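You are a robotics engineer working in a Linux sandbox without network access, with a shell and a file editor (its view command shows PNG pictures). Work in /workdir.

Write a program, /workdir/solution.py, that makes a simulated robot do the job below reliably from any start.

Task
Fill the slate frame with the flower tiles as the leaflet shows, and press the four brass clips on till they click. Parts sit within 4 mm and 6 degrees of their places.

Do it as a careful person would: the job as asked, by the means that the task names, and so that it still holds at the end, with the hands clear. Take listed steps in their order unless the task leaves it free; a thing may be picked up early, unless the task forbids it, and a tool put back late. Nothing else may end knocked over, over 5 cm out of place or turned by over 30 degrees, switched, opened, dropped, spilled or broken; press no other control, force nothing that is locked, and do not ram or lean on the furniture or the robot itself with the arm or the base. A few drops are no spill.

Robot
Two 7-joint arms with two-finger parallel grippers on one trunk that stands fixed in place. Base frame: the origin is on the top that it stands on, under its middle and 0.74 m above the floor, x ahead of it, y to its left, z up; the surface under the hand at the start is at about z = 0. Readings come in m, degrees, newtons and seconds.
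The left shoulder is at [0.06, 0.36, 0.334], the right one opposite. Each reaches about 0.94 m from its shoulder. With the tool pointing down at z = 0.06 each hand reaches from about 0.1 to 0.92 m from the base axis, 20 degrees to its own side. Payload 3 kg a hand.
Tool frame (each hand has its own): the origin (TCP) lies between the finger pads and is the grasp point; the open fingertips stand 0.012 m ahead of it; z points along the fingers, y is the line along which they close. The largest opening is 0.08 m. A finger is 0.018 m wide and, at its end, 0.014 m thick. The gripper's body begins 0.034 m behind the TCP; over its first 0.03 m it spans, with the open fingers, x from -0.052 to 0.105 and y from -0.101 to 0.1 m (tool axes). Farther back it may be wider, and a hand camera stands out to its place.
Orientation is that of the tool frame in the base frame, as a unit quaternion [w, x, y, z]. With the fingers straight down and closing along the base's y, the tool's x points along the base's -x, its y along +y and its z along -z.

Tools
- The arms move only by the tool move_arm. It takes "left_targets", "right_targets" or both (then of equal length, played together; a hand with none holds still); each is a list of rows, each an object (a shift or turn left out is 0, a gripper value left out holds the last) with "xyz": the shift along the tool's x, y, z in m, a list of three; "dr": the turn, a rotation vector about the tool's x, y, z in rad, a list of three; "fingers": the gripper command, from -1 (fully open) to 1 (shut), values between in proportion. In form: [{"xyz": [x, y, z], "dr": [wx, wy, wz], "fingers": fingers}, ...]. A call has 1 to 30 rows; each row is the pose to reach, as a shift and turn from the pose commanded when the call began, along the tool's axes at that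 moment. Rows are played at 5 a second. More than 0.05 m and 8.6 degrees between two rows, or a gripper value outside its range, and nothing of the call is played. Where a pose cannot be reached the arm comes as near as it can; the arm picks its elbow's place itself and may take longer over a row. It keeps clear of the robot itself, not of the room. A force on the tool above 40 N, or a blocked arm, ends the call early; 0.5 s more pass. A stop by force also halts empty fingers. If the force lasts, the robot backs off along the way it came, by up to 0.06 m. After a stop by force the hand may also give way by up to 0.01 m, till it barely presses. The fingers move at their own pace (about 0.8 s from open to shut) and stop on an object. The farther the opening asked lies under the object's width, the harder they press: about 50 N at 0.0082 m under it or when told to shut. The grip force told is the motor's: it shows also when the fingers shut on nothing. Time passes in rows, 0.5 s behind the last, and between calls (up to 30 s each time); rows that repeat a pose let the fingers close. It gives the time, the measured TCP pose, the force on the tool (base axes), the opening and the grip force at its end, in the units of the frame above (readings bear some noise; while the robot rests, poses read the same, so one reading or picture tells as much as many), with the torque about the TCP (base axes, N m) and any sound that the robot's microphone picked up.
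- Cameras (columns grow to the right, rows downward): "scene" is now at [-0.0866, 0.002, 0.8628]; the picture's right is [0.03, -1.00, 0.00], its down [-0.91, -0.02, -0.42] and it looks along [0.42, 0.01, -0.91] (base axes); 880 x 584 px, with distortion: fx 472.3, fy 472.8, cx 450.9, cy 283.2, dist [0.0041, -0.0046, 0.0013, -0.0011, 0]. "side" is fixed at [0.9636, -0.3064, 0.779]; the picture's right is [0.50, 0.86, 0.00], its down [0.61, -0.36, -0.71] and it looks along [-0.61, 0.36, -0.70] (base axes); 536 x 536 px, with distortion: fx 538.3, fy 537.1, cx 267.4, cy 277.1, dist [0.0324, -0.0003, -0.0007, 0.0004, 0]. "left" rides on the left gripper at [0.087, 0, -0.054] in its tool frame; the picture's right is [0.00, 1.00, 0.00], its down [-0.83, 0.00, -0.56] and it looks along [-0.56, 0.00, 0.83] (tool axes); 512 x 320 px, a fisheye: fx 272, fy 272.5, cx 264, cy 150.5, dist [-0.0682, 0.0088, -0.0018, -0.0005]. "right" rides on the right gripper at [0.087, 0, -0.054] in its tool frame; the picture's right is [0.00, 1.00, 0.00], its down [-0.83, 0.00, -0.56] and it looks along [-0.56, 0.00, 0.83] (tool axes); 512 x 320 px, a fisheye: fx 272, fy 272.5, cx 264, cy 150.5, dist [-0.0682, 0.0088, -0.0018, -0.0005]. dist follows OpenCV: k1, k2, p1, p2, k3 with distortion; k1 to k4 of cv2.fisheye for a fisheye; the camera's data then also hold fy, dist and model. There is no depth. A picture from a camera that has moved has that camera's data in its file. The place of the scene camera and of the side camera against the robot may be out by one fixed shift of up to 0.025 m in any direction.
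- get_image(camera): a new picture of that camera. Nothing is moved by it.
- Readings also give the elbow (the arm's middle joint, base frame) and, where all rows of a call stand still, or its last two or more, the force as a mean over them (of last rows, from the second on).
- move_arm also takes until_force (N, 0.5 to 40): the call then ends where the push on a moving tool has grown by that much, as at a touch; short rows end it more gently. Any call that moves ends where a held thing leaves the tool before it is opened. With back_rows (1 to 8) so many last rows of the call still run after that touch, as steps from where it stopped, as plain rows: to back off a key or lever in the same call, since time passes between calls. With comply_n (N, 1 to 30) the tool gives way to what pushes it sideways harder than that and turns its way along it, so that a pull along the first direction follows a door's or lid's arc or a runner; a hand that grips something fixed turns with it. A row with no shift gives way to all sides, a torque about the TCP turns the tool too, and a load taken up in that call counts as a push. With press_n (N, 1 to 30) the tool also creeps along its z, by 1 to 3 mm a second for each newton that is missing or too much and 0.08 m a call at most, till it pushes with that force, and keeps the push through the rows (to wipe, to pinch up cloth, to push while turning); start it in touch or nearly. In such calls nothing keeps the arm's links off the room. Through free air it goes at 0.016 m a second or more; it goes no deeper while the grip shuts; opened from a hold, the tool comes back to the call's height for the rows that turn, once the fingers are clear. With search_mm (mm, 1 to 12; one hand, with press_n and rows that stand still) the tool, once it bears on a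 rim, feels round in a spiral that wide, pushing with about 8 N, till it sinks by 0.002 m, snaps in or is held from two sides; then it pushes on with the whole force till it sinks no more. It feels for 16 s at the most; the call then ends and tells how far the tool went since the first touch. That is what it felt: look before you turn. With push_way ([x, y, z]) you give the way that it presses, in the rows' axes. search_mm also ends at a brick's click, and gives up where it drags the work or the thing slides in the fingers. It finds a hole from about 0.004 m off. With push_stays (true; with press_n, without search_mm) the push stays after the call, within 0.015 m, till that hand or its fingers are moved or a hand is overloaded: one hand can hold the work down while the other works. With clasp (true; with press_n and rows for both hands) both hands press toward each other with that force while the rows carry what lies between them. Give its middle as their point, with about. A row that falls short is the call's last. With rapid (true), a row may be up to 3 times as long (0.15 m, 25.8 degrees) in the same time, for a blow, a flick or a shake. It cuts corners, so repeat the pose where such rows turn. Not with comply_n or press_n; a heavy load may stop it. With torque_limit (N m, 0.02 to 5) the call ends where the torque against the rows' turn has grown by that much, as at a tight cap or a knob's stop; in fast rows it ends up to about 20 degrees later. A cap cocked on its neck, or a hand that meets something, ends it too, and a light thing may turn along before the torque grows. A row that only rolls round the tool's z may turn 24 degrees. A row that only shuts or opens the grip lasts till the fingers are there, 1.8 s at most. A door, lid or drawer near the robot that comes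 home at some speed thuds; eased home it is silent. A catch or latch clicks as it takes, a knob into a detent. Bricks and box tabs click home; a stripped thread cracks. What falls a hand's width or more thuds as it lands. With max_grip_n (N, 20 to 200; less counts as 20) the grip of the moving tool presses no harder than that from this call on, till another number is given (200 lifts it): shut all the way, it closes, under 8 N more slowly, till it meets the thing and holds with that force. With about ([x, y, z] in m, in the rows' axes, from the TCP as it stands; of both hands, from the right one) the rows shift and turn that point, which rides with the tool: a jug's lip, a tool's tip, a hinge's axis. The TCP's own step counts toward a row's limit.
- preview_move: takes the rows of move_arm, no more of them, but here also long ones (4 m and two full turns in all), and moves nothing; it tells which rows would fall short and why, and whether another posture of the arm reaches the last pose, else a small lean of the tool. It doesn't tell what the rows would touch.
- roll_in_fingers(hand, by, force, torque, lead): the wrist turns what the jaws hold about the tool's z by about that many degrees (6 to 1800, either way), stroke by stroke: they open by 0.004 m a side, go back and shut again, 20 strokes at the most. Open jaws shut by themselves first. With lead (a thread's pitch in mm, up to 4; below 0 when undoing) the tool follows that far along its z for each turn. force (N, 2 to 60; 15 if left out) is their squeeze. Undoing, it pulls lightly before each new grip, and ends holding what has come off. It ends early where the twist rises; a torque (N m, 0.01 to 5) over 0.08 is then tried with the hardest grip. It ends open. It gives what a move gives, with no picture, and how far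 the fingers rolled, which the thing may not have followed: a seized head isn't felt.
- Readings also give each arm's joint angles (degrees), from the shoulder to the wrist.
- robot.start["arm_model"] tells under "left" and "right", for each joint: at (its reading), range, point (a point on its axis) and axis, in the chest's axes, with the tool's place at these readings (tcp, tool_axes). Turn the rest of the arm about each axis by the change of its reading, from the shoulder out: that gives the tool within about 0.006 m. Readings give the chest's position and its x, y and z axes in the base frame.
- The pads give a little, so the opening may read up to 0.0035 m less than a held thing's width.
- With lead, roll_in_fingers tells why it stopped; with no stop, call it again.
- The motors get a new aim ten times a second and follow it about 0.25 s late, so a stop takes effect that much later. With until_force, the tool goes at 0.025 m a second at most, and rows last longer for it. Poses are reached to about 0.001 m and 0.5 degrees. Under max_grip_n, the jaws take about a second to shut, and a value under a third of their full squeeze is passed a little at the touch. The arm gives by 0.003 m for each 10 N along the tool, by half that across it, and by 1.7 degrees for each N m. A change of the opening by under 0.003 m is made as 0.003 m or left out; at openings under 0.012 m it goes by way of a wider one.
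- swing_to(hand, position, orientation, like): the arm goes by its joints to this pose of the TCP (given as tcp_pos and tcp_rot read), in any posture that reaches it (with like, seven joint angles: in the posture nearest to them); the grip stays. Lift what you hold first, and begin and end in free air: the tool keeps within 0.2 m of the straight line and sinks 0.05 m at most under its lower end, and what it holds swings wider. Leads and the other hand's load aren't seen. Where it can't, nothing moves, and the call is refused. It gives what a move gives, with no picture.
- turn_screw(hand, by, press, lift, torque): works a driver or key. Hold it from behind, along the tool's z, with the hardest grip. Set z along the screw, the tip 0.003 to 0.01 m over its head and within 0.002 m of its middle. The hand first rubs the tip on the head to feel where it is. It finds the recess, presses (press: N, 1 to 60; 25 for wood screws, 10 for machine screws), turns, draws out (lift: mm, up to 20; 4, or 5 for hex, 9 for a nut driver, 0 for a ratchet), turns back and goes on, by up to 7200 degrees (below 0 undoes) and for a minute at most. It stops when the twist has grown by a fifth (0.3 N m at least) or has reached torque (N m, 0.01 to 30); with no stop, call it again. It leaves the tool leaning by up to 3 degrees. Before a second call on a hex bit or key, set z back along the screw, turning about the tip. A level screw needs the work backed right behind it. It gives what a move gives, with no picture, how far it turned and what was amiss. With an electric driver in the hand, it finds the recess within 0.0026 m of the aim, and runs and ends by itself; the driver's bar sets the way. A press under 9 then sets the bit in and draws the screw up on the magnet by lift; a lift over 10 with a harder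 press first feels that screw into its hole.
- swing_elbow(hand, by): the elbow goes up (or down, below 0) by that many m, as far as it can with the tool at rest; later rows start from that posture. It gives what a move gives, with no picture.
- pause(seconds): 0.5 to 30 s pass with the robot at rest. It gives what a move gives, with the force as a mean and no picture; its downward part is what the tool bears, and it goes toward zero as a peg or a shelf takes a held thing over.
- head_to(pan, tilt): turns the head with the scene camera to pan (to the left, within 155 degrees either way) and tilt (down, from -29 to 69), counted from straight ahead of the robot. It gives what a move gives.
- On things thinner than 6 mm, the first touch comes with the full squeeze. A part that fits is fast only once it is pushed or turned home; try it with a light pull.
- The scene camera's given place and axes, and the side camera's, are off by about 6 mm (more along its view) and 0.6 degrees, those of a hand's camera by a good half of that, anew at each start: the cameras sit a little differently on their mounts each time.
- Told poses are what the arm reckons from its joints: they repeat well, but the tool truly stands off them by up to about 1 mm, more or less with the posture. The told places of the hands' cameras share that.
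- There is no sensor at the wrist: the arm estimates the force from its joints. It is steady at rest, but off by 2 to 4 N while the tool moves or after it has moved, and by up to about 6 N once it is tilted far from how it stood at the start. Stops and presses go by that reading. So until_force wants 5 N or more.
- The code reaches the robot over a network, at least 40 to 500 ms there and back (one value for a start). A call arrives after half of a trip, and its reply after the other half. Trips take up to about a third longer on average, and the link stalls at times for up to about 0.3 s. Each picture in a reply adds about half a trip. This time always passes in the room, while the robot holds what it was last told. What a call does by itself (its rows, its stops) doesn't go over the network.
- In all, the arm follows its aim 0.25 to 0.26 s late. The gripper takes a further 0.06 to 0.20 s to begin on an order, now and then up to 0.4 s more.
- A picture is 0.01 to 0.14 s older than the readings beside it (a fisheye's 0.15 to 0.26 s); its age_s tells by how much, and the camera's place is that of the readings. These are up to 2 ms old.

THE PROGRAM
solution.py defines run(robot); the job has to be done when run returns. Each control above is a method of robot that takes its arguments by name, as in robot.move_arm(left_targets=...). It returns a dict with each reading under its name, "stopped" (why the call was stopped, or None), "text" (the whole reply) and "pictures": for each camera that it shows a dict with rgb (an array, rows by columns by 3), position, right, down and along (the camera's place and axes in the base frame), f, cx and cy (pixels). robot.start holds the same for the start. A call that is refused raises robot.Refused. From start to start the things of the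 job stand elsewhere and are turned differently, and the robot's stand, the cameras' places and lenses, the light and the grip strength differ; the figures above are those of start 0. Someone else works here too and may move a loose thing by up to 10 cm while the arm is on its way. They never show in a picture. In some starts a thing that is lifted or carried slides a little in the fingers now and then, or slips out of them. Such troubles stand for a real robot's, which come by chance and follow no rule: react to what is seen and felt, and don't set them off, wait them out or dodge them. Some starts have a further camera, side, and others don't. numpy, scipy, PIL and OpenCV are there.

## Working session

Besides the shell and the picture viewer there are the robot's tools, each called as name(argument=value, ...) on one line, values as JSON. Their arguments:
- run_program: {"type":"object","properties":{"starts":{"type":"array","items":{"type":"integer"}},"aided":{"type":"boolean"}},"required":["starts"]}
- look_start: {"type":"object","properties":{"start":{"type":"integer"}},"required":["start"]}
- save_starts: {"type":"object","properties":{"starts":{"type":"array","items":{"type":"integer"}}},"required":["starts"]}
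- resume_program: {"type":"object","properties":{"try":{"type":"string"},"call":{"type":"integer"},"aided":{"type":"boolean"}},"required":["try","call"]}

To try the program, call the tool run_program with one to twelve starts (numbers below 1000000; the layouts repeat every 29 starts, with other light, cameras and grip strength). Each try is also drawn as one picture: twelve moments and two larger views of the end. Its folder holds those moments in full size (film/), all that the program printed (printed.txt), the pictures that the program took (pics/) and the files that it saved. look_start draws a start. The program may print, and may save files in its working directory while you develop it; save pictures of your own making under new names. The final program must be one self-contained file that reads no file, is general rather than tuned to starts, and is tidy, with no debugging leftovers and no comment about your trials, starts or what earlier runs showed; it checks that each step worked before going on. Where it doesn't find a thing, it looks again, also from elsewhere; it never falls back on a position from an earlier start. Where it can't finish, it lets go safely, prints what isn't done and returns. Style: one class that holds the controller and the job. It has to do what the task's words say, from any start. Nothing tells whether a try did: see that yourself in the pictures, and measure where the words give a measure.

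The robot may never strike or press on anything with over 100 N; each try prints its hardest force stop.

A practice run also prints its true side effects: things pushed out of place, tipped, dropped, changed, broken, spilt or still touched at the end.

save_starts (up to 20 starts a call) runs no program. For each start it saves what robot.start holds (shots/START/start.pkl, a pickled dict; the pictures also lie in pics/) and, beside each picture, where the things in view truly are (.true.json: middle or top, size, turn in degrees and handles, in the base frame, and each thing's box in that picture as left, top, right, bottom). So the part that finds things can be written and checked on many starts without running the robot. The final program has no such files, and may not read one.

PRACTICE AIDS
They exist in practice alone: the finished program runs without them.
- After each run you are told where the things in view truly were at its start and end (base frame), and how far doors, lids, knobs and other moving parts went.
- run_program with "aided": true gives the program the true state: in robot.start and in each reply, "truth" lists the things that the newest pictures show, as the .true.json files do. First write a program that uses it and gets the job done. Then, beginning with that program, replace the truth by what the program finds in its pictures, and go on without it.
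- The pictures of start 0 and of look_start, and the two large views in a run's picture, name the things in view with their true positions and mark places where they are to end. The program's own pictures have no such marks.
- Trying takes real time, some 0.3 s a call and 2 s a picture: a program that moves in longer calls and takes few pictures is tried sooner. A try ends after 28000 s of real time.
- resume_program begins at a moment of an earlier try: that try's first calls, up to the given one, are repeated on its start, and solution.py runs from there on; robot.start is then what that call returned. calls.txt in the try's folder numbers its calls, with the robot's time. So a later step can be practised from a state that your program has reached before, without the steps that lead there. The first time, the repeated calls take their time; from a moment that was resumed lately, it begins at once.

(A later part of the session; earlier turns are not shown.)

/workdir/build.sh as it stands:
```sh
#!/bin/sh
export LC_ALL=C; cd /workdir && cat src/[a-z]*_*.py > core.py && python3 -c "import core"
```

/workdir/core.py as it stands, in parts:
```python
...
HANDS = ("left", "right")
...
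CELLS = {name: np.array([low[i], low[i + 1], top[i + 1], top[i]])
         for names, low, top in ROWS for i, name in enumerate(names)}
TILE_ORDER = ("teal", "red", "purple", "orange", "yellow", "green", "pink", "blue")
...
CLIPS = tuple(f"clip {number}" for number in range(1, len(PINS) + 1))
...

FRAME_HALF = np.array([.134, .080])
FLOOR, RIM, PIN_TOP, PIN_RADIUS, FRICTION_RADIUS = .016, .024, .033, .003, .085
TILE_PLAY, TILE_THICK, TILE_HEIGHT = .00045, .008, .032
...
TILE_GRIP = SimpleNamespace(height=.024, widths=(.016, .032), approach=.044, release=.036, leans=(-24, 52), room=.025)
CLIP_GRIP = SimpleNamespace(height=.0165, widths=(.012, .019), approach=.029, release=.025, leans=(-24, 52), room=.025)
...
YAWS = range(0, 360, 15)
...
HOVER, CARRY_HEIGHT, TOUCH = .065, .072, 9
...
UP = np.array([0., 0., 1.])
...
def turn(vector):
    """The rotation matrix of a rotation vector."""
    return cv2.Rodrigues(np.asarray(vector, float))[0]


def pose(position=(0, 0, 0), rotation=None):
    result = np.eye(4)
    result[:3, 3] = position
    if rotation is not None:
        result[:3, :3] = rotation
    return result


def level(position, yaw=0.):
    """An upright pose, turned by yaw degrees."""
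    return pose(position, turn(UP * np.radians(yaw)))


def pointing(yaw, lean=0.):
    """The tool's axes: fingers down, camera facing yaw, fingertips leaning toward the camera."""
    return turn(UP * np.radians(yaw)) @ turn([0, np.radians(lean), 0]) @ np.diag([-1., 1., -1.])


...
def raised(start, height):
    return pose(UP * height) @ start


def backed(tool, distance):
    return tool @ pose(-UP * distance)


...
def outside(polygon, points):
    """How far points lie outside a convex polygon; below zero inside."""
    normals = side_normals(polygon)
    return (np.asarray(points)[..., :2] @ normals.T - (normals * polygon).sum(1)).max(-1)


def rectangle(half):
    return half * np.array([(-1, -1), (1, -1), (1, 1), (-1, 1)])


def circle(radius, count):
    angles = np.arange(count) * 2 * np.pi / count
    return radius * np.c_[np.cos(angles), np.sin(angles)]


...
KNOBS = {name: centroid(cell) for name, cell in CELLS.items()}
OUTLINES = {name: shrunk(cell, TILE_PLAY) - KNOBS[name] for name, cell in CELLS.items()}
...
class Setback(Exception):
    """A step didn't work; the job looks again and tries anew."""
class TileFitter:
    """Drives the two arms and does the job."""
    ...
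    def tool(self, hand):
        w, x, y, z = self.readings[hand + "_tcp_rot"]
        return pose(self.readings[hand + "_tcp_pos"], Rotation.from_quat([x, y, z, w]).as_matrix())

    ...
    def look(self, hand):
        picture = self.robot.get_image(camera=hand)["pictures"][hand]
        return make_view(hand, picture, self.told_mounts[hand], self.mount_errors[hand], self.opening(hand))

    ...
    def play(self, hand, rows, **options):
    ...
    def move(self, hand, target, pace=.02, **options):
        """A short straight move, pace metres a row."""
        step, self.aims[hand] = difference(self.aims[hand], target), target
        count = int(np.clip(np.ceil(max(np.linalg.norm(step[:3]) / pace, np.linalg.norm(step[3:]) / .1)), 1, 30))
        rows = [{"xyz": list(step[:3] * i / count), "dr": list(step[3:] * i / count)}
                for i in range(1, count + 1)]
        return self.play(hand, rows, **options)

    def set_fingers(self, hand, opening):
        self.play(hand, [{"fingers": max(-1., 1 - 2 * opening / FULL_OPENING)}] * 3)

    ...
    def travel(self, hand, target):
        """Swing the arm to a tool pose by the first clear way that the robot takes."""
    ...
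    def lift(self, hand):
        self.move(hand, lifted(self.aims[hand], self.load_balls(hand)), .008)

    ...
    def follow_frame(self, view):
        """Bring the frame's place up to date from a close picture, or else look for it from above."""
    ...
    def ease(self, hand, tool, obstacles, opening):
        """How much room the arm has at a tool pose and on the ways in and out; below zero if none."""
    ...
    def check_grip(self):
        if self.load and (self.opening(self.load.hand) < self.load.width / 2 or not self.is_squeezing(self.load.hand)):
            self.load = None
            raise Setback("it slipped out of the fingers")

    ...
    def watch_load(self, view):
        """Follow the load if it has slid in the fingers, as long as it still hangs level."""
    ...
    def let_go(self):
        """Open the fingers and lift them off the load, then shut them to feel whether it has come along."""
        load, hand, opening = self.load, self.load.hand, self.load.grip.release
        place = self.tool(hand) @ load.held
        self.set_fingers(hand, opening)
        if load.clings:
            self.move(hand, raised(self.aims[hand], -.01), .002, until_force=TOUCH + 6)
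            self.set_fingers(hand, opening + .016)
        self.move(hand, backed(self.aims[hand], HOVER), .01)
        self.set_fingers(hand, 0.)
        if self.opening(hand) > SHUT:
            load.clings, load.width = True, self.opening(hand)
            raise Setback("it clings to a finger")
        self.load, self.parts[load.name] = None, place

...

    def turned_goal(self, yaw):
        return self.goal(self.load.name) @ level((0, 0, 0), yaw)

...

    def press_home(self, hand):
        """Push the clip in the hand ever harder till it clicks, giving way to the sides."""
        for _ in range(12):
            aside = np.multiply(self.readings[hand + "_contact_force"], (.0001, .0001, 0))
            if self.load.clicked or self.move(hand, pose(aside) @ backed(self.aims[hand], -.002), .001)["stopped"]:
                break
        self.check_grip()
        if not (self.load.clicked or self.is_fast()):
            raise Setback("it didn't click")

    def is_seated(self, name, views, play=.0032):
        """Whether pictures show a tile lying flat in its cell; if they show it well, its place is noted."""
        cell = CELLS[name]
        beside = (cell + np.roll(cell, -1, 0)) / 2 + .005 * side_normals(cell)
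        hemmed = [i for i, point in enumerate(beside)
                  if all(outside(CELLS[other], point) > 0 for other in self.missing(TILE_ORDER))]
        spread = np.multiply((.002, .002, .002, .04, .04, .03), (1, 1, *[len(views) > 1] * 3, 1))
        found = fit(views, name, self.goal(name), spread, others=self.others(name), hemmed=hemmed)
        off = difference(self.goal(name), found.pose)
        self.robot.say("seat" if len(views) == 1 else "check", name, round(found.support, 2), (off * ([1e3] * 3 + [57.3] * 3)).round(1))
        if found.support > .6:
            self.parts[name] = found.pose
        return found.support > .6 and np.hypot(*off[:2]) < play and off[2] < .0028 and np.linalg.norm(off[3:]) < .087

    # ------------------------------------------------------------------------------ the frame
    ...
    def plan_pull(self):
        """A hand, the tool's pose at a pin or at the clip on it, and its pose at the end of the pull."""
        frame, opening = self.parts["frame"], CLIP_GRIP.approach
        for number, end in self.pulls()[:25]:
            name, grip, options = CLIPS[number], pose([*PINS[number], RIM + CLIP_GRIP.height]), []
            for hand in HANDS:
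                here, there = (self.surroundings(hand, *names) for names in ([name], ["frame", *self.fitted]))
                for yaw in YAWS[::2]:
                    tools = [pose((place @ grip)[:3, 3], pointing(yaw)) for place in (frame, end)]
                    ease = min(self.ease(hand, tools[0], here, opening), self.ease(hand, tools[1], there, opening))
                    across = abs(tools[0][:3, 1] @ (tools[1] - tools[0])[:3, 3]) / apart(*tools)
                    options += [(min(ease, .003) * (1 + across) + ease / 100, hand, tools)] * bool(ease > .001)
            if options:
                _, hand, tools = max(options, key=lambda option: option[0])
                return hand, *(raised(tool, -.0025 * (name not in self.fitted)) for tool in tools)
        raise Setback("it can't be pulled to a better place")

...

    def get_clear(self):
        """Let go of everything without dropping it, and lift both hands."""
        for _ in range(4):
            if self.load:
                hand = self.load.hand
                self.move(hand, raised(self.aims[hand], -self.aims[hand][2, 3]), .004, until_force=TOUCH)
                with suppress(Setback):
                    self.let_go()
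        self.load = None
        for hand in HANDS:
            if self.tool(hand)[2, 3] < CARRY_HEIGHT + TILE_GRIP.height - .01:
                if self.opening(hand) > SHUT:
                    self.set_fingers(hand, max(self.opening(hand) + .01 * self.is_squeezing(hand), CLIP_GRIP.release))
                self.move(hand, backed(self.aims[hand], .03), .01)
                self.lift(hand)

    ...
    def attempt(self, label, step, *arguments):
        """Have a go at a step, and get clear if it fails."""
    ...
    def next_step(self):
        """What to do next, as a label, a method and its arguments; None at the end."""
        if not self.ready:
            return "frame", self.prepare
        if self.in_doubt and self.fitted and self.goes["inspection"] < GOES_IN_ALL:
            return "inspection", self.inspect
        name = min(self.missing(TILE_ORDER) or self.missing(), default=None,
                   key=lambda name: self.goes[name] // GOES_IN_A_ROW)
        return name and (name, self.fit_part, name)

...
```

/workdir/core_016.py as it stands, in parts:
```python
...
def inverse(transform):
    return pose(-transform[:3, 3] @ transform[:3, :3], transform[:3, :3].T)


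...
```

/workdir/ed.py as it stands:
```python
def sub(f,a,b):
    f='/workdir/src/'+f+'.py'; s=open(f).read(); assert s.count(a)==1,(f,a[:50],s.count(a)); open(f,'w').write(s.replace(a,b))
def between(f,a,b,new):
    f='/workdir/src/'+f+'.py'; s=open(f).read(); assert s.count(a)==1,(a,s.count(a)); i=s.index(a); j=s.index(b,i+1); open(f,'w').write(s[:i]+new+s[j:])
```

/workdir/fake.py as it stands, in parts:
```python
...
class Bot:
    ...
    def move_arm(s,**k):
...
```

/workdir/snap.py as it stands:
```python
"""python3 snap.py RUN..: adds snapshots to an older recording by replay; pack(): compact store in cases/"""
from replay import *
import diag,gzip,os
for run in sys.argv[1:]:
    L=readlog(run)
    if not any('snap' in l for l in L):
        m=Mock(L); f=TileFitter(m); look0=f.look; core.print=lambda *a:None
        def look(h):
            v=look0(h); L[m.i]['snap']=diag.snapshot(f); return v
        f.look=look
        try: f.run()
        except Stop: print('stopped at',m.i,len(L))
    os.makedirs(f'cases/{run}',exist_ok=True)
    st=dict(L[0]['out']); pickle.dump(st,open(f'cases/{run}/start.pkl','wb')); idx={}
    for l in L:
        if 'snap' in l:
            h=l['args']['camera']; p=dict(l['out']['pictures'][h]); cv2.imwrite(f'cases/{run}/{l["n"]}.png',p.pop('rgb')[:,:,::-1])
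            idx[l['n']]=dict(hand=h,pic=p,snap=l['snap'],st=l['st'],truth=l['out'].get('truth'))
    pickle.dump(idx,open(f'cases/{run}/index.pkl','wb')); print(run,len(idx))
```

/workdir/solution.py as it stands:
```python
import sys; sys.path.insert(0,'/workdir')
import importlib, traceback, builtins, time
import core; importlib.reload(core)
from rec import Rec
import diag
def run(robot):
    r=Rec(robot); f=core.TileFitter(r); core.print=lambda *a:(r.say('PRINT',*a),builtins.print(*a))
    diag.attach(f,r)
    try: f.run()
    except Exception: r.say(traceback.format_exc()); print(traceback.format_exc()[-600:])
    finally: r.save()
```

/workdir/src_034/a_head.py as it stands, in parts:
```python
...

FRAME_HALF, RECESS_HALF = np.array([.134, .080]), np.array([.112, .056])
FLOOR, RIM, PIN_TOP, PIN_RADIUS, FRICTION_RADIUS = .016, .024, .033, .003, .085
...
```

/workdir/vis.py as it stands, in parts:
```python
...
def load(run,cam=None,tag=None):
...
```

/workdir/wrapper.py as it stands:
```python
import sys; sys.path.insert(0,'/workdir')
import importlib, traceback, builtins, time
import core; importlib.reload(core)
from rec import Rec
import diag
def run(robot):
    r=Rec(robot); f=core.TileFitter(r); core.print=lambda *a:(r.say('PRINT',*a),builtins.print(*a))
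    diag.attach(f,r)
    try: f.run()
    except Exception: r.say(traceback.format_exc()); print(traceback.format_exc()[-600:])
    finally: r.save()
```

View /workdir/v/a.png

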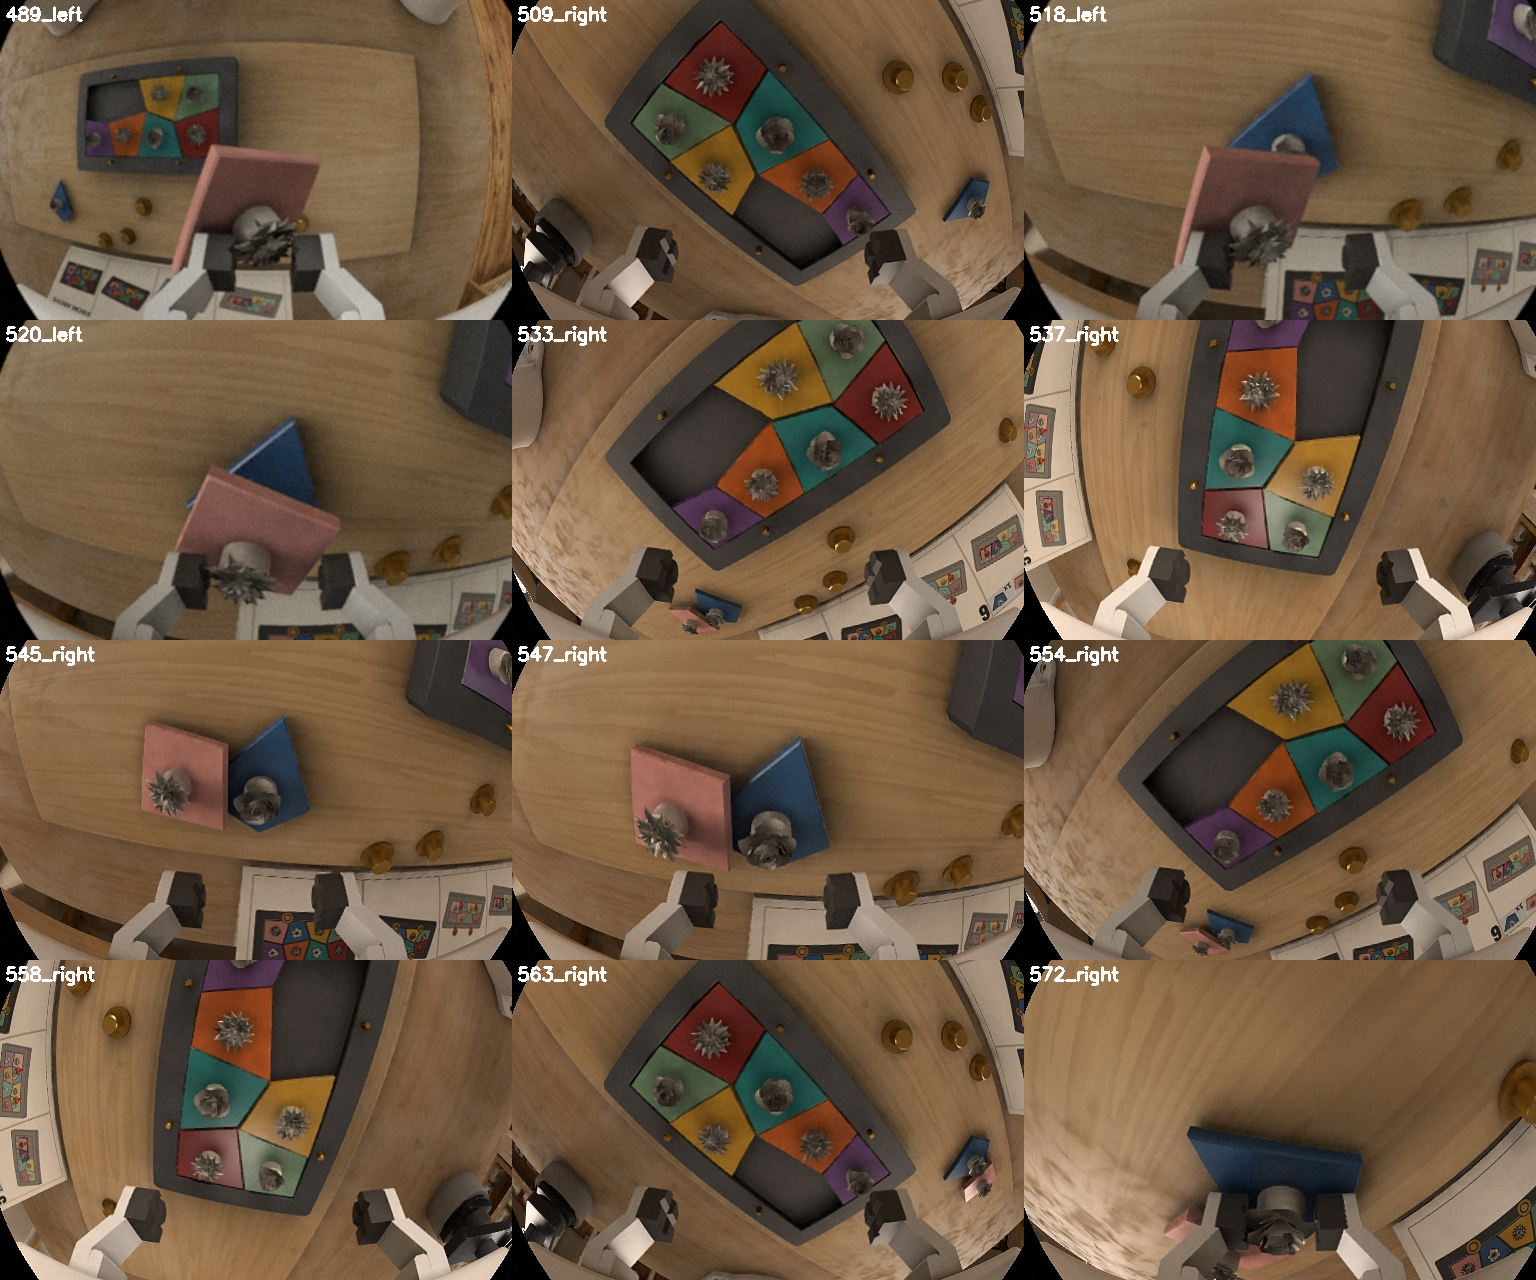

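```bash
cd /workdir && cat > exp.py <<'E'
import numpy as np
def run(robot):
    s=robot.start
    def show(t,r): print(t,np.round(r['left_tcp_pos'],4),np.round(r['left_contact_force'],1),np.round(r['left_torque'],2),round(r['left_grip_width'],4),r.get('stopped') and r['stopped'][:40])
    show('start',s); print(s['left_tcp_rot'])
    robot.get_image(camera='left')
    show('open',robot.move_arm(left_targets=[{'fingers':0.1}]*3))
    robot.get_image(camera='left')
E
cp exp.py solution.py; sed -n '286,305p' runs/036_start102/calls.txt | tr '\n' ';'
```

```text
286 499.4 s move_arm;287 500.9 s move_arm;288 502.5 s move_arm;289 516.1 s move_arm;290 517.7 s move_arm;291 517.8 s preview_move;292 518.9 s swing_to;293 522.5 s swing_to;294 524.5 s move_arm;295 526.8 s move_arm;296 528.4 s move_arm;297 530.4 s move_arm;298 536.4 s move_arm;299 539.8 s move_arm;300 541.2 s move_arm;301 543.0 s move_arm;302 544.6 s move_arm;303 546.6 s move_arm;304 552.6 s move_arm;305 556.4 s move_arm;
```

resume_program(try="036_start102", call=298)

```text
start 102: the program ran to its end; ended at 538 s after 3 calls; force stops 0; side effects: panel pink is still touched; picture: runs/038_start102/film.png
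truly, at the start (base frame, m): slate frame middle [0.32, -0.12, 0.028], turned -90.0 degrees; green flower tile middle [0.255, -0.516, 0.028], turned 34.0 degrees; yellow flower tile middle [0.483, -0.007, 0.026], turned 146.0 degrees; blue flower tile middle [0.467, -0.329, 0.028], turned 127.0 degrees; pink flower tile middle [0.198, 0.207, 0.023], turned 16.0 degrees; red flower tile middle [0.318, -0.352, 0.026], turned 167.0 degrees; teal flower tile middle [0.409, 0.235, 0.028], turned 105.0 degrees; orange flower tile middle [0.264, 0.079, 0.026], turned -50.0 degrees; purple flower tile middle [0.449, -0.442, 0.028], turned 17.0 degrees; brass clip middle [0.473, 0.101, 0.02], turned -144.0 degrees; brass clip middle [0.455, -0.135, 0.02], turned 173.0 degrees; brass clip middle [0.508, -0.172, 0.02], turned 139.0 degrees; brass clip middle [0.523, -0.223, 0.02], turned 180.0 degrees; tile panel leaflet middle [0.652, -0.12, 0.133], turned -90.0 degrees; rubber stamp middle [0.848, -0.31, 0.179], turned -90.0 degrees; panel ware board middle [0.375, -0.12, 0.006], turned -90.0 degrees
truly, at the end (base frame, m): slate frame middle [0.32, -0.12, 0.028], turned -90.0 degrees; green flower tile middle [0.296, -0.04, 0.044], turned -89.0 degrees; yellow flower tile middle [0.296, -0.093, 0.042], turned -89.0 degrees; blue flower tile middle [0.467, -0.329, 0.028], turned 127.0 degrees; pink flower tile middle [0.473, -0.008, 0.086], turned 60.0 degrees; red flower tile middle [0.344, -0.041, 0.042], turned -90.0 degrees; teal flower tile middle [0.344, -0.094, 0.044], turned -90.0 degrees; orange flower tile middle [0.344, -0.149, 0.042], turned -90.0 degrees; purple flower tile middle [0.347, -0.201, 0.044], turned -90.0 degrees; brass clip middle [0.473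, 0.101, 0.02], turned -144.0 degrees; brass clip middle [0.455, -0.135, 0.02], turned 173.0 degrees; brass clip middle [0.508, -0.172, 0.02], turned 139.0 degrees; brass clip middle [0.523, -0.223, 0.02], turned 180.0 degrees; panel ware board middle [0.375, -0.12, 0.006], turned -90.0 degrees; tile panel leaflet middle [0.652, -0.12, 0.133], turned -90.0 degrees
start [4.792e-01 4.000e-04 1.033e-01] [ 0.9 -0.2  1.5] [-0.06  0.03 -0.07] 0.0224 None
[0.002, 0.129, 0.992, 0.001]
open [4.792e-01 4.000e-04 1.031e-01] [ 0.9 -0.1  1.5] [-0.07  0.01 -0.07] 0.0364 None
```

```bash
cd /workdir; cat > exp.py <<'E'
import numpy as np
ORDER="pitch15 pitch-15 roll push30 shake".split()
def run(robot):
    st=dict(robot.start)
    def go(t,rows,**k):
        r=robot.move_arm(left_targets=rows,**k); st.update(r)
        if t: print(' ',t,'z %.4f'%r['left_tcp_pos'][2],np.round(r['left_contact_force'],1),'w %.4f'%r['left_grip_width'],r.get('stopped') and r['stopped'][:50])
    def line(xyz=(0,0,0),dr=(0,0,0),n=5): return [{'xyz':list(np.array(xyz)*i/n),'dr':list(np.array(dr)*i/n)} for i in range(1,n+1)]
    def fingers(w,t=''): go(t,[{'fingers':1-2*w/.08}]*3)
    for m in ORDER:
        print(m)
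        go('down',line((0,0,st['left_tcp_pos'][2]-.02),n=20),until_force=9)
        fingers(.052)
        if m.startswith('pitch'):
            a=np.radians(float(m[5:])); go('tilt',line(dr=(0,a,0))); go('back',line(dr=(0,-a,0)))
        if m=='roll':
            go('tilt',line(dr=(.2,0,0))); go('tilt',line(dr=(-.4,0,0),n=8)); go('back',line(dr=(.2,0,0)))
        if m=='push30': go('push',line((0,0,.016),n=8),until_force=30)
        if m=='shake':
            go('',line((0,0,-.004),n=1)); go('shake',[{'xyz':[0,y,0]} for y in (.03,-.03)*4+(0,)],rapid=True)
        go('',line((0,0,-.065),n=6)); fingers(0,'shut')
        if st['left_grip_width']<.001: return print('RELEASED')
E
cp exp.py solution.py
```

```text
(no output)
```

resume_program(try="036_start102", call=298)

```text
start 102: the program ran to its end; ended at 618 s after 30 calls; force stops 0; side effects: panel pink is still touched; picture: runs/039_start102/film.png
truly, at the start (base frame, m): slate frame middle [0.32, -0.12, 0.028], turned -90.0 degrees; green flower tile middle [0.255, -0.516, 0.028], turned 34.0 degrees; yellow flower tile middle [0.483, -0.007, 0.026], turned 146.0 degrees; blue flower tile middle [0.467, -0.329, 0.028], turned 127.0 degrees; pink flower tile middle [0.198, 0.207, 0.023], turned 16.0 degrees; red flower tile middle [0.318, -0.352, 0.026], turned 167.0 degrees; teal flower tile middle [0.409, 0.235, 0.028], turned 105.0 degrees; orange flower tile middle [0.264, 0.079, 0.026], turned -50.0 degrees; purple flower tile middle [0.449, -0.442, 0.028], turned 17.0 degrees; brass clip middle [0.473, 0.101, 0.02], turned -144.0 degrees; brass clip middle [0.455, -0.135, 0.02], turned 173.0 degrees; brass clip middle [0.508, -0.172, 0.02], turned 139.0 degrees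; brass clip middle [0.523, -0.223, 0.02], turned 180.0 degrees; tile panel leaflet middle [0.652, -0.12, 0.133], turned -90.0 degrees; rubber stamp middle [0.848, -0.31, 0.179], turned -90.0 degrees; panel ware board middle [0.375, -0.12, 0.006], turned -90.0 degrees
truly, at the end (base frame, m): slate frame middle [0.32, -0.12, 0.028], turned -90.0 degrees; green flower tile middle [0.296, -0.04, 0.044], turned -89.0 degrees; yellow flower tile middle [0.296, -0.093, 0.042], turned -89.0 degrees; blue flower tile middle [0.467, -0.329, 0.028], turned 127.0 degrees; pink flower tile middle [0.475, -0.002, 0.109], turned 59.0 degrees; red flower tile middle [0.344, -0.041, 0.042], turned -90.0 degrees; teal flower tile middle [0.344, -0.094, 0.044], turned -90.0 degrees; orange flower tile middle [0.344, -0.149, 0.042], turned -90.0 degrees; purple flower tile middle [0.347, -0.201, 0.044], turned -90.0 degrees; brass clip middle [0.473, 0.101, 0.02], turned -144.0 degrees; brass clip middle [0.455, -0.135, 0.02], turned 173.0 degrees; brass clip middle [0.508, -0.172, 0.02], turned 139.0 degrees; brass clip middle [0.523, -0.223, 0.02], turned 180.0 degrees; panel ware board middle [0.375, -0.12, 0.006], turned -90.0 degrees; tile panel leaflet middle [0.652, -0.12, 0.133], turned -90.0 degrees
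pitch15
  down z 0.0576 [ 1.1 -0.7  3.5] w 0.0223 stopped in row 13 (left hand): the force on the to
  tilt z 0.0579 [ 1.5 -0.9  2.4] w 0.0524 None
  back z 0.0575 [-0.1 -1.1  0.9] w 0.0524 None
  shut z 0.1223 [ 2.3 -1.4  2.1] w 0.0223 None
pitch-15
  down z 0.0574 [1.1 0.2 3.7] w 0.0223 stopped in row 15 (left hand): the force on the to
  tilt z 0.0576 [ 1.   0.  -0.7] w 0.0522 None
  back z 0.0569 [ 0.1 -1.2  0.8] w 0.0522 None
  shut z 0.1225 [1.6 0.1 0.9] w 0.0225 None
roll
  down z 0.0579 [ 0.  -0.5  3.4] w 0.0223 stopped in row 15 (left hand): the force on the to
  tilt z 0.0574 [ 2.  -2.2  1. ] w 0.0524 None
  tilt z 0.0576 [0.5 0.8 0.8] w 0.0524 None
  back z 0.0581 [0.9 0.8 1.7] w 0.0524 None
  shut z 0.1219 [ 1.6 -0.4  1.6] w 0.0224 None
push30
  down z 0.0576 [ 1.8 -0.5  4.2] w 0.0223 stopped in row 15 (left hand): the force on the to
  push z 0.0408 [1.7 0.4 3.8] w 0.0522 None
  shut z 0.1063 [ 2.  -1.1  0.5] w 0.0224 None
shake
  down z 0.0577 [ 0.2 -1.8  3.8] w 0.0224 stopped in row 13 (left hand): the force on the to
  shake z 0.0612 [0.3 0.1 3. ] w 0.0524 None
  shut z 0.1265 [ 1.1 -0.9  1.6] w 0.0223 None
```

```bash
cd /workdir && python3 - <<'E'
s=open('exp.py').read()
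s=s.replace('''        go('down',line((0,0,st['left_tcp_pos'][2]-.02),n=20),until_force=9)
        fingers(.052)
''','''        go('',line((0,0,st['left_tcp_pos'][2]-.02),n=20),until_force=9)
        fingers(.052)
        go('down',line((0,0,st['left_tcp_pos'][2]-.022),n=18),until_force=15); robot.get_image(camera='left')
''').replace('"pitch15 pitch-15 roll push30 shake"','"none push30 roll pitch15 shake"')
open('exp.py','w').write(s)
E
cp exp.py solution.py
```

```text
(no output)
```

resume_program(try="036_start102", call=298)

```text
start 102: the program ran to its end; ended at 549 s after 6 calls; force stops 0; side effects: none; picture: runs/040_start102/film.png
truly, at the start (base frame, m): slate frame middle [0.32, -0.12, 0.028], turned -90.0 degrees; green flower tile middle [0.255, -0.516, 0.028], turned 34.0 degrees; yellow flower tile middle [0.483, -0.007, 0.026], turned 146.0 degrees; blue flower tile middle [0.467, -0.329, 0.028], turned 127.0 degrees; pink flower tile middle [0.198, 0.207, 0.023], turned 16.0 degrees; red flower tile middle [0.318, -0.352, 0.026], turned 167.0 degrees; teal flower tile middle [0.409, 0.235, 0.028], turned 105.0 degrees; orange flower tile middle [0.264, 0.079, 0.026], turned -50.0 degrees; purple flower tile middle [0.449, -0.442, 0.028], turned 17.0 degrees; brass clip middle [0.473, 0.101, 0.02], turned -144.0 degrees; brass clip middle [0.455, -0.135, 0.02], turned 173.0 degrees; brass clip middle [0.508, -0.172, 0.02], turned 139.0 degrees; brass clip middle [0.523, -0.223, 0.02], turned 180.0 degrees; tile panel leaflet middle [0.652, -0.12, 0.133], turned -90.0 degrees; rubber stamp middle [0.848, -0.31, 0.179], turned -90.0 degrees; panel ware board middle [0.375, -0.12, 0.006], turned -90.0 degrees
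truly, at the end (base frame, m): slate frame middle [0.32, -0.12, 0.028], turned -90.0 degrees; green flower tile middle [0.296, -0.04, 0.044], turned -89.0 degrees; yellow flower tile middle [0.296, -0.093, 0.042], turned -89.0 degrees; blue flower tile middle [0.467, -0.329, 0.028], turned 127.0 degrees; pink flower tile middle [0.472, -0.011, 0.026], turned 62.0 degrees; red flower tile middle [0.344, -0.041, 0.042], turned -90.0 degrees; teal flower tile middle [0.344, -0.094, 0.044], turned -90.0 degrees; orange flower tile middle [0.344, -0.149, 0.042], turned -90.0 degrees; purple flower tile middle [0.347, -0.201, 0.044], turned -90.0 degrees; brass clip middle [0.473, 0.101, 0.02], turned -144.0 degrees; brass clip middle [0.455, -0.135, 0.02], turned 173.0 degrees; brass clip middle [0.508, -0.172, 0.02], turned 139.0 degrees; brass clip middle [0.523, -0.223, 0.02], turned 180.0 degrees; panel ware board middle [0.375, -0.12, 0.006], turned -90.0 degrees; tile panel leaflet middle [0.652, -0.12, 0.133], turned -90.0 degrees
none
  down z 0.0323 [ 0.3 -1.5  2.8] w 0.0524 stopped in row 17 (left hand): the force on the to
  shut z 0.0970 [0.3 0.2 2.2] w 0.0000 None
RELEASED
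```

```bash
cd /workdir; cat > h3.py <<'E'
import re,glob,collections,sys
D=collections.defaultdict(collections.Counter)
for f in sorted(sum((glob.glob(f'runs/{p}_*/trace.txt') for p in sys.argv[1:]),[])):
    cur=None
    for l in list(open(f))+['# watch_load']:
        if l.startswith('# watch_load'):
            if cur and cur[1]: D[cur[0]][cur[1]]+=1
            cur=[None,0]
        elif l.startswith('gap ') and cur: cur[0]=l.split()[1]; cur[1]+=1
        elif "didn't go in" in l and cur: cur[1]=4
for k,c in D.items(): print('%-7s'%k,'direct %d press %d search %d failed %d'%tuple(c[i] for i in (1,2,3,4)))
E
python3 h3.py '02[89]' '03[1-7]'; sed -n 1,200p fake.py | cut -c1-200 | head -90
```

```text
teal    direct 43 press 0 search 0 failed 0
red     direct 40 press 2 search 1 failed 0
purple  direct 41 press 0 search 3 failed 0
orange  direct 36 press 4 search 4 failed 0
yellow  direct 37 press 5 search 1 failed 0
green   direct 38 press 3 search 2 failed 0
pink    direct 33 press 3 search 8 failed 1
blue    direct 34 press 4 search 5 failed 2
clip    direct 126 press 16 search 14 failed 0
"""kinematic stand-in for robot + vision: tests planning and job logic. python3 fake.py seed0 seed1 [trouble]"""
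from w5 import *
import core,collections,traceback
core.fleck_contrast=lambda v,f:.2
class Bot:
    class Refused(Exception): pass
    def __init__(s,f,rng,trouble): s.f=f; s.T={k:v.copy() for k,v in f.parts.items()}; s.held=None; s.rng=rng; s.trouble=trouble; s.n=0; s.cmd={h:f.tool(h) for h in HANDS}; s.inframe={}; s.swings=0
    def say(s,*a): pass
    def out(s,h,T,q=None,**k):
        s.n+=1; f=s.f
        if q is None: q=posture(f.arms[h],T,f.angles(h))
        if q is None: q=posture(f.arms[h],T)
        if q is None: q=f.angles(h); print('   (no posture)',T[:3,3])
        x,y,z,w=Rotation.from_matrix(T[:3,:3]).as_quat(); s.cmd[h]=T
        r={h+'_joint angles':np.degrees(q),h+'_tcp_pos':T[:3,3],h+'_tcp_rot':[w,x,y,z],'stopped':None,**k}
        if s.held and s.held[0]==h:
            s.T[s.held[1]]=T@s.held[2]
            if s.held[1]=='frame':
                p=s.T['frame']; s.T['frame']=level([*p[:2,3],.012],yaw_of(p)); s.T.update({n:s.T['frame']@o for n,o in s.inframe.items()})
            elif T[2,3]>.085 and s.rng.random()<.02*s.trouble:
                n=s.held[1]; s.held=None; s.scatter(n); r.update({h+'_grip_width':0.,'stopped':'left'})
        return r
    def scatter(s,n):
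        p=s.T[n]
        for i in range(300):
            c=level([*(p[:2,3]+s.rng.uniform(-.07,.07,2)*(1+i/50)),.012],yaw_of(p)+s.rng.uniform(-40,40))
            B=part_balls(kind_of(n),c); O=np.vstack([part_balls(kind_of(m),q) for m,q in s.T.items() if m!=n and not(n=='frame' and m in s.inframe)])
            if cdist(B[:,:2],O[:,:2]).min()>.015 and .2<c[0,3] and B[:,0].max()<.54 and (n=='frame' or outside(OUTLINES['frame'],apply(inverse(s.T['frame']),c[:3,3]))>0) and all(np.hypot(B[:,0]-.06,B[
                s.T[n]=c; s.T.update({m:s.T['frame']@o for m,o in s.inframe.items()}); return
        if n!='frame': s.T[n]=level([.45,.4,.012])
    def swing_to(s,hand,position,orientation,like):
        w,x,y,z=orientation; s.swings+=1
        if not s.held and s.rng.random()<.008*s.trouble:
            n=s.rng.choice([n for n in s.T if n not in s.inframe]+['frame']*2); s.scatter(str(n))
        return s.out(hand,pose(position,Rotation.from_quat([x,y,z,w]).as_matrix()),np.radians(like))
    def preview_move(s,**k): return {'text':'every row is in reach'}
    def move_arm(s,**k):
        h='left' if 'left_targets' in k else 'right'; row=k[h+'_targets'][-1]; T=nudged(s.cmd[h],np.r_[row.get('xyz',[0]*3),row.get('dr',[0]*3)]); e={}
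        if 'fingers' in row:
            w=(1-row['fingers'])*.04; e={h+'_grip_width':w,h+'_grasp_force':30*(w==0)}
            if w==0 and not s.held:
                for n,p in s.T.items():
                    if n!='frame' and np.linalg.norm(apply(p,UP*grip_of(n).height)-T[:3,3])<.009 and not(n in CLIPS and n in s.inframe): s.held=(h,n,inverse(T)@p); s.inframe.pop(n,None); e[h+'_grip_wi
                if not s.held and np.linalg.norm(apply(s.T['frame'],at_height(PINS,RIM+.015))-T[:3,3],axis=1).min()<.005: s.held=(h,'frame',inverse(T)@s.T['frame']); e[h+'_grip_width']=.006
            elif w>0 and s.held and s.held[0]==h:
                n=s.held[1]; s.held=None; p=s.T[n]
                if n!='frame':
                    loc=inverse(s.T['frame'])@p; inside=outside(OUTLINES['frame'],loc[:3,3])<0
                    s.T[n]=level([*p[:2,3],.012+inside*(FLOOR if n in CELLS else RIM)],yaw_of(p))
                    if inside: s.inframe[n]=inverse(s.T['frame'])@s.T[n]
        elif s.held and s.held[0]==h and s.held[1]!='frame':
            n=s.held[1]; p=T@s.held[2]; inside=outside(OUTLINES['frame'],apply(inverse(s.T['frame']),p[:3,3]))<0
            floor=.012+inside*(FLOOR if n in CELLS else RIM)+.008*(inside and s.rng.random()<.1*s.trouble)
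            if p[2,3]<floor and T[2,3]<s.cmd[h][2,3]:
                T=raised(T,floor-p[2,3]); e['stopped']='touch'
                if n in CLIPS and inside and 'until_force' not in k: e['heard']='snap'
        return {**s.out(h,T),**e} if not(s.held is None and 'fingers' not in row and False) else None
class Fit(TileFitter):
    def look(s,h): return SimpleNamespace(hand=h,tool=s.tool(h),camera=s.tool(h)@s.told_mounts[h])
    def truth(s,name):
        T=s.robot.T
        if name not in CLIPS: return T[name]
        return min((T[c] for c in CLIPS),key=lambda p:apart(p,s.parts[name]))
    def survey(s,names):
        for h in HANDS:
            if len(s.overview(h,(0,0)))<2: print('   (overview short)')
        s.parts.update({n:s.robot.T[n] for n in names if n not in CLIPS})
        s.parts.update(zip([n for n in names if n in CLIPS],[s.robot.T[c] for c in CLIPS if c not in s.robot.inframe])); s.pair_clips()
    def calibrate(s,h):
        v=s.look_round(h,s.parts["frame"])
        if len(v)<3: raise Setback('few views %s %d'%(h,len(v)))
        s.place_frame(s.robot.T['frame']); return v
    def find_again(s,name,views):
        last=s.parts[name]; s.parts[name]=s.truth(name)
        if apart(last,s.parts[name])>.015: raise Setback('moved')
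    def examine(s,name): s.parts[name]=s.truth(name)
    def measure_load(s,*a): s.check_grip(); return s.load.held,1.
    def follow_frame(s,view):
        last=s.parts['frame']; s.place_frame(s.robot.T['frame'])
        if apart(last,s.parts['frame'])>.015: s.ready=False; s.lift(view.hand); raise Setback('frame moved')
    def is_seated(s,name,views,play=0): s.parts[name]=s.robot.T[name]; return np.linalg.norm(difference(s.goal(name),s.robot.T[name]))<.01
def trial(seed,trouble):
    f=layout(seed%29); f.__class__=Fit; rng=np.random.default_rng(seed)
    for n in TILE_ORDER+CLIPS:
        if n not in f.parts: f.parts[n]=level([.45,0,.012]); b=Bot(f,rng,0); b.scatter(n); f.parts[n]=b.T[n]
    f.robot=Bot(f,rng,trouble); f.parts={}; said=[]; core.print=lambda a:said.append(a); t=time.process_time()
    try: f.run()
    except Exception: traceback.print_exc()
    print(seed,'calls',f.robot.n,'drags',f.drags,'%.0fs'%(time.process_time()-t),'; '.join(k+(' x%d'%v)*(v>1) for k,v in collections.Counter(said).items()).replace('All tiles and clips are fitted.','O
if __name__=='__main__':
```

```bash
cd /workdir && python3 - <<'E'
from ed import *
sub('a_head','FRAME_HALF = np.array([.134, .080])','FRAME_HALF, RECESS_HALF = np.array([.134, .080]), np.array([.112, .056])')
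sub('f_job','''        place = self.tool(hand) @ load.held
        self.set_fingers(hand, opening)
        if load.clings:
            self.move(hand, raised(self.aims[hand], -.01), .002, until_force=TOUCH + 6)
            self.set_fingers(hand, opening + .016)
        self.move(hand, backed(self.aims[hand], HOVER), .01)
''','''        self.set_fingers(hand, opening)
        if load.clings:
            # What hangs on one finger hangs askew; it comes off once it is pushed flat.
            self.move(hand, raised(self.aims[hand], -.04), .002, until_force=TOUCH + 6)
            self.set_fingers(hand, opening + .016)
        place = self.tool(hand) @ load.held
        self.move(hand, backed(self.aims[hand], HOVER), .01)
''')
between('f_job','    def turned_goal(self, yaw):','    def press_home(self, hand):','''    def leeway(self, name):
        """The middle of the small shifts from its goal at which a tile still clears the rim and its neighbours."""
        shifts = np.vstack([circle(radius, 36) for radius in np.linspace(.0005, .005, 6)])
        corners = OUTLINES[name] + KNOBS[name]
        points = np.vstack([corners, (corners + np.roll(corners, 1, 0)) / 2]) + shifts[:, None]
        gaps = [outside(CELLS[other], points) for other in self.fitted if other in CELLS]
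        return shifts[np.min([-outside(rectangle(RECESS_HALF), points), *gaps], (0, 2)) > -TILE_PLAY].mean(0)

    def entry(self):
        """From where the load is best lowered, in its goal's axes: a tile with leeway, a clip at an easy turn."""
        hand, name = self.load.hand, self.load.name
        if name in CELLS:
            return pose([*self.leeway(name), 0])
        obstacles = self.obstacles(hand)
        return max((level((0, 0, 0), yaw) for yaw in YAWS), key=lambda entry: self.ease(
            hand, self.goal(name) @ entry @ inverse(self.load.held), obstacles, CLIP_GRIP.release))

    def insert(self):
        """Put the load in its cell or on its pin."""
        hand, name = self.load.hand, self.load.name
        self.lift(hand)
        self.check_grip()
        entry = self.entry()
        goal = self.goal(name) @ entry
        self.travel(hand, raised(goal, CARRY_HEIGHT - goal[2, 3]) @ inverse(self.load.held))
        for high in (True, False):
            view = self.look(hand)
            self.check_grip()
            if high:
                self.watch_load(view)
            self.follow_frame(view)
            goal = self.goal(name) @ entry
            self.move(hand, raised(goal, .013) @ inverse(self.load.held), .005, until_force=TOUCH)
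        self.sink(goal)
        if name in CLIPS:
            self.press_home(hand)
        else:
            self.slide_home(hand)

    def sink(self, goal):
        """Lower the load into its goal; where it is held up, press it, and then feel round for the way in."""
        hand, name = self.load.hand, self.load.name
        self.move(hand, raised(goal, -.006) @ inverse(self.load.held), .002, until_force=TOUCH)
        for options in ({"press_n": 14}, {"press_n": 10, "search_mm": 4}, None):
            self.check_grip()
            gap = (self.tool(hand) @ self.load.held - goal)[2, 3]
            self.robot.say("gap", name, ((self.tool(hand) @ self.load.held - goal)[:3, 3] * 1e3).round(1))
            if gap < (.002 if name in CELLS else .003) + .0015 * (options is None):
                return
            if options is None:
                raise Setback("it didn't go in")
            self.play(hand, [{}] * 5, **options)

    def slide_home(self, hand):
        """Ease the tile in the hand off the frame's floor and slide it to the middle of its cell."""
        x, y, _ = (self.goal(self.load.name) - self.tool(hand) @ self.load.held)[:3, 3]
        if np.hypot(x, y) > .001:
            self.move(hand, raised(self.aims[hand], .001), .001)
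            self.move(hand, pose((x, y, 0)) @ self.aims[hand], .001, until_force=TOUCH)

''')
sub('f_job','''        if found.support > .6:
            self.parts[name] = found.pose
        return found.support > .6 and np.hypot(*off[:2]) < play and off[2] < .0028 and np.linalg.norm(off[3:]) < .087
''','''        if found.support < (.6 if len(views) > 1 else .8):
            return False
        self.parts[name] = found.pose
        return np.hypot(*off[:2]) < play and off[2] < .0028 and np.linalg.norm(off[3:]) < .087
''')
between('f_job','    def get_clear(self):','        for hand in HANDS:\n            if self.tool(hand)[2, 3] <','''    def put_away(self):
        """Lower the load where it is till it touches, and let go of it."""
        hand = self.load.hand
        self.move(hand, raised(self.aims[hand], -self.aims[hand][2, 3]), .004, until_force=TOUCH)
        self.let_go()

    def get_clear(self):
        """Let go of everything without dropping it, and lift both hands."""
        if self.load:
            with suppress(Setback):
                self.put_away()
''')
sub('f_job','''        if not self.ready:
            return "frame", self.prepare
''','''        if self.load:
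            return f"{self.load.name} in the fingers", self.put_away
        if not self.ready:
            return "frame", self.prepare
''')
E
./build.sh && python3 - <<'E'
import sys; sys.path.insert(0,'/workdir')
from core import *
f=TileFitter.__new__(TileFitter); f.fitted=[]
for n in TILE_ORDER: print(n,(f.leeway(n)*1e3).round(1),end='; '); f.fitted.append(n)
print()
for n in TILE_ORDER: f.fitted=[o for o in TILE_ORDER if o!=n]; print(n,(f.leeway(n)*1e3).round(1),end='; ')
E
```

```text
teal [-0.  -1.2]; red [ 0.1 -1.2]; purple [-1.1 -1.1]; orange [ 0.  -1.3]; yellow [-0.3 -0.1]; green [0.1 0.1]; pink [-0.7 -0.1]; blue [0.1 0.1]; 
teal [0. 0.]; red [-0. -0.]; purple [-0. -0.]; orange [0. 0.]; yellow [-0. -0.]; green [0.1 0.1]; pink [-0. -0.]; blue [0.1 0.1]; 
```

```bash
cd /workdir && python3 - <<'E'
from ed import *
sub('f_job','for radius in np.linspace(.0005, .005, 6)])','for radius in .0055 * np.sqrt(np.linspace(.01, 1, 25))])')
E
./build.sh && python3 - <<'E'
import sys; sys.path.insert(0,'/workdir')
from core import *
f=TileFitter.__new__(TileFitter); f.fitted=[]
for n in TILE_ORDER: print(n,(f.leeway(n)*1e3).round(1),end='; '); f.fitted.append(n)
print()
for n in TILE_ORDER: f.fitted=[o for o in TILE_ORDER if o!=n]; print(n,(f.leeway(n)*1e3).round(1),end='; ')
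E
echo; cat > exp.py <<'E'
import sys; sys.path.insert(0,'/workdir')
import importlib, pickle, core; importlib.reload(core)
from core import *
def run(robot):
    s=pickle.load(open('/workdir/cases/037_start102/start.pkl','rb'))
    f=TileFitter(SimpleNamespace(start=s)); f.robot=robot; f.readings.update(robot.start); f.aims={h:f.tool(h) for h in HANDS}
    f.load=SimpleNamespace(name='pink',hand='left',grip=TILE_GRIP,held=inverse(pose(UP*.024,pointing(0))),width=.0224,clings=True,clicked=False)
    for i in range(4):
        if f.load: f.attempt(*f.next_step()); print(i,f.load and 'still',f.parts.get('pink',pose())[:3,3].round(3))
E
python3 snap.py 037_start102 >/dev/null 2>&1; ls cases/037_start102/start.pkl; cp exp.py solution.py
```

```text
teal [-0.  -1.8]; red [ 0.3 -2.5]; purple [-1.9 -1.9]; orange [ 0.  -2.7]; yellow [-0.4 -0.2]; green [0.1 0.1]; pink [-1.7 -0.1]; blue [0.  0.1]; 
teal [-0.  0.]; red [-0.  -0.1]; purple [-0.  0.]; orange [-0.  -0.1]; yellow [ 0. -0.]; green [0.1 0.1]; pink [-0. -0.]; blue [0.  0.1]; 
cases/037_start102/start.pkl
```

resume_program(try="036_start102", call=298)

```text
start 102: the program ran to its end; ended at 551 s after 6 calls; force stops 0; side effects: none; picture: runs/041_start102/film.png
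truly, at the start (base frame, m): slate frame middle [0.32, -0.12, 0.028], turned -90.0 degrees; green flower tile middle [0.255, -0.516, 0.028], turned 34.0 degrees; yellow flower tile middle [0.483, -0.007, 0.026], turned 146.0 degrees; blue flower tile middle [0.467, -0.329, 0.028], turned 127.0 degrees; pink flower tile middle [0.198, 0.207, 0.023], turned 16.0 degrees; red flower tile middle [0.318, -0.352, 0.026], turned 167.0 degrees; teal flower tile middle [0.409, 0.235, 0.028], turned 105.0 degrees; orange flower tile middle [0.264, 0.079, 0.026], turned -50.0 degrees; purple flower tile middle [0.449, -0.442, 0.028], turned 17.0 degrees; brass clip middle [0.473, 0.101, 0.02], turned -144.0 degrees; brass clip middle [0.455, -0.135, 0.02], turned 173.0 degrees; brass clip middle [0.508, -0.172, 0.02], turned 139.0 degrees; brass clip middle [0.523, -0.223, 0.02], turned 180.0 degrees; tile panel leaflet middle [0.652, -0.12, 0.133], turned -90.0 degrees; rubber stamp middle [0.848, -0.31, 0.179], turned -90.0 degrees; panel ware board middle [0.375, -0.12, 0.006], turned -90.0 degrees
truly, at the end (base frame, m): slate frame middle [0.32, -0.12, 0.028], turned -90.0 degrees; green flower tile middle [0.296, -0.04, 0.044], turned -89.0 degrees; yellow flower tile middle [0.296, -0.093, 0.042], turned -89.0 degrees; blue flower tile middle [0.467, -0.329, 0.028], turned 127.0 degrees; pink flower tile middle [0.474, -0.003, 0.026], turned 62.0 degrees; red flower tile middle [0.344, -0.041, 0.042], turned -90.0 degrees; teal flower tile middle [0.344, -0.094, 0.044], turned -90.0 degrees; orange flower tile middle [0.344, -0.149, 0.042], turned -90.0 degrees; purple flower tile middle [0.347, -0.201, 0.044], turned -90.0 degrees; brass clip middle [0.473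, 0.101, 0.02], turned -144.0 degrees; brass clip middle [0.455, -0.135, 0.02], turned 173.0 degrees; brass clip middle [0.508, -0.172, 0.02], turned 139.0 degrees; brass clip middle [0.523, -0.223, 0.02], turned 180.0 degrees; panel ware board middle [0.375, -0.12, 0.006], turned -90.0 degrees; tile panel leaflet middle [0.652, -0.12, 0.133], turned -90.0 degrees
0 None [0.48  0.001 0.008]
```

```bash
cd /workdir && export OMP_NUM_THREADS=1; (python3 fake.py 0 8 > f1.txt 2>&1 &) ; python3 fake.py 8 15 1 > f2.txt 2>&1; sleep 10; cat f1.txt f2.txt | cut -c1-230; cp wrapper.py solution.py; cp -r src src_042
```

```text
0 calls 338 drags 0 17s OK
1 calls 375 drags 0 18s OK
2 calls 310 drags 0 14s OK
3 calls 327 drags 0 17s OK
4 calls 330 drags 0 18s OK
5 calls 311 drags 0 16s OK
6 calls 430 drags 0 24s OK
7 calls 360 drags 0 18s OK
8 calls 513 drags 1 28s red: it slipped out of the fingers; green: it slipped out of the fingers; clip 4: moved; OK
9 calls 391 drags 0 20s red: it slipped out of the fingers; red: it didn't go in; OK
10 calls 501 drags 1 21s teal: it didn't go in; orange: it didn't go in; clip 2: it didn't go in; clip 4: it didn't go in; OK
11 calls 337 drags 0 15s blue: it didn't go in; OK
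12 calls 369 drags 0 19s yellow: it slipped out of the fingers; green: it slipped out of the fingers; OK
13 calls 421 drags 1 20s yellow: it didn't go in; yellow: it slipped out of the fingers; blue: it slipped out of the fingers; clip 3: it slipped out of the fingers; OK
14 calls 454 drags 1 20s red: it didn't go in; yellow: it slipped out of the fingers; clip 3: moved; OK
```

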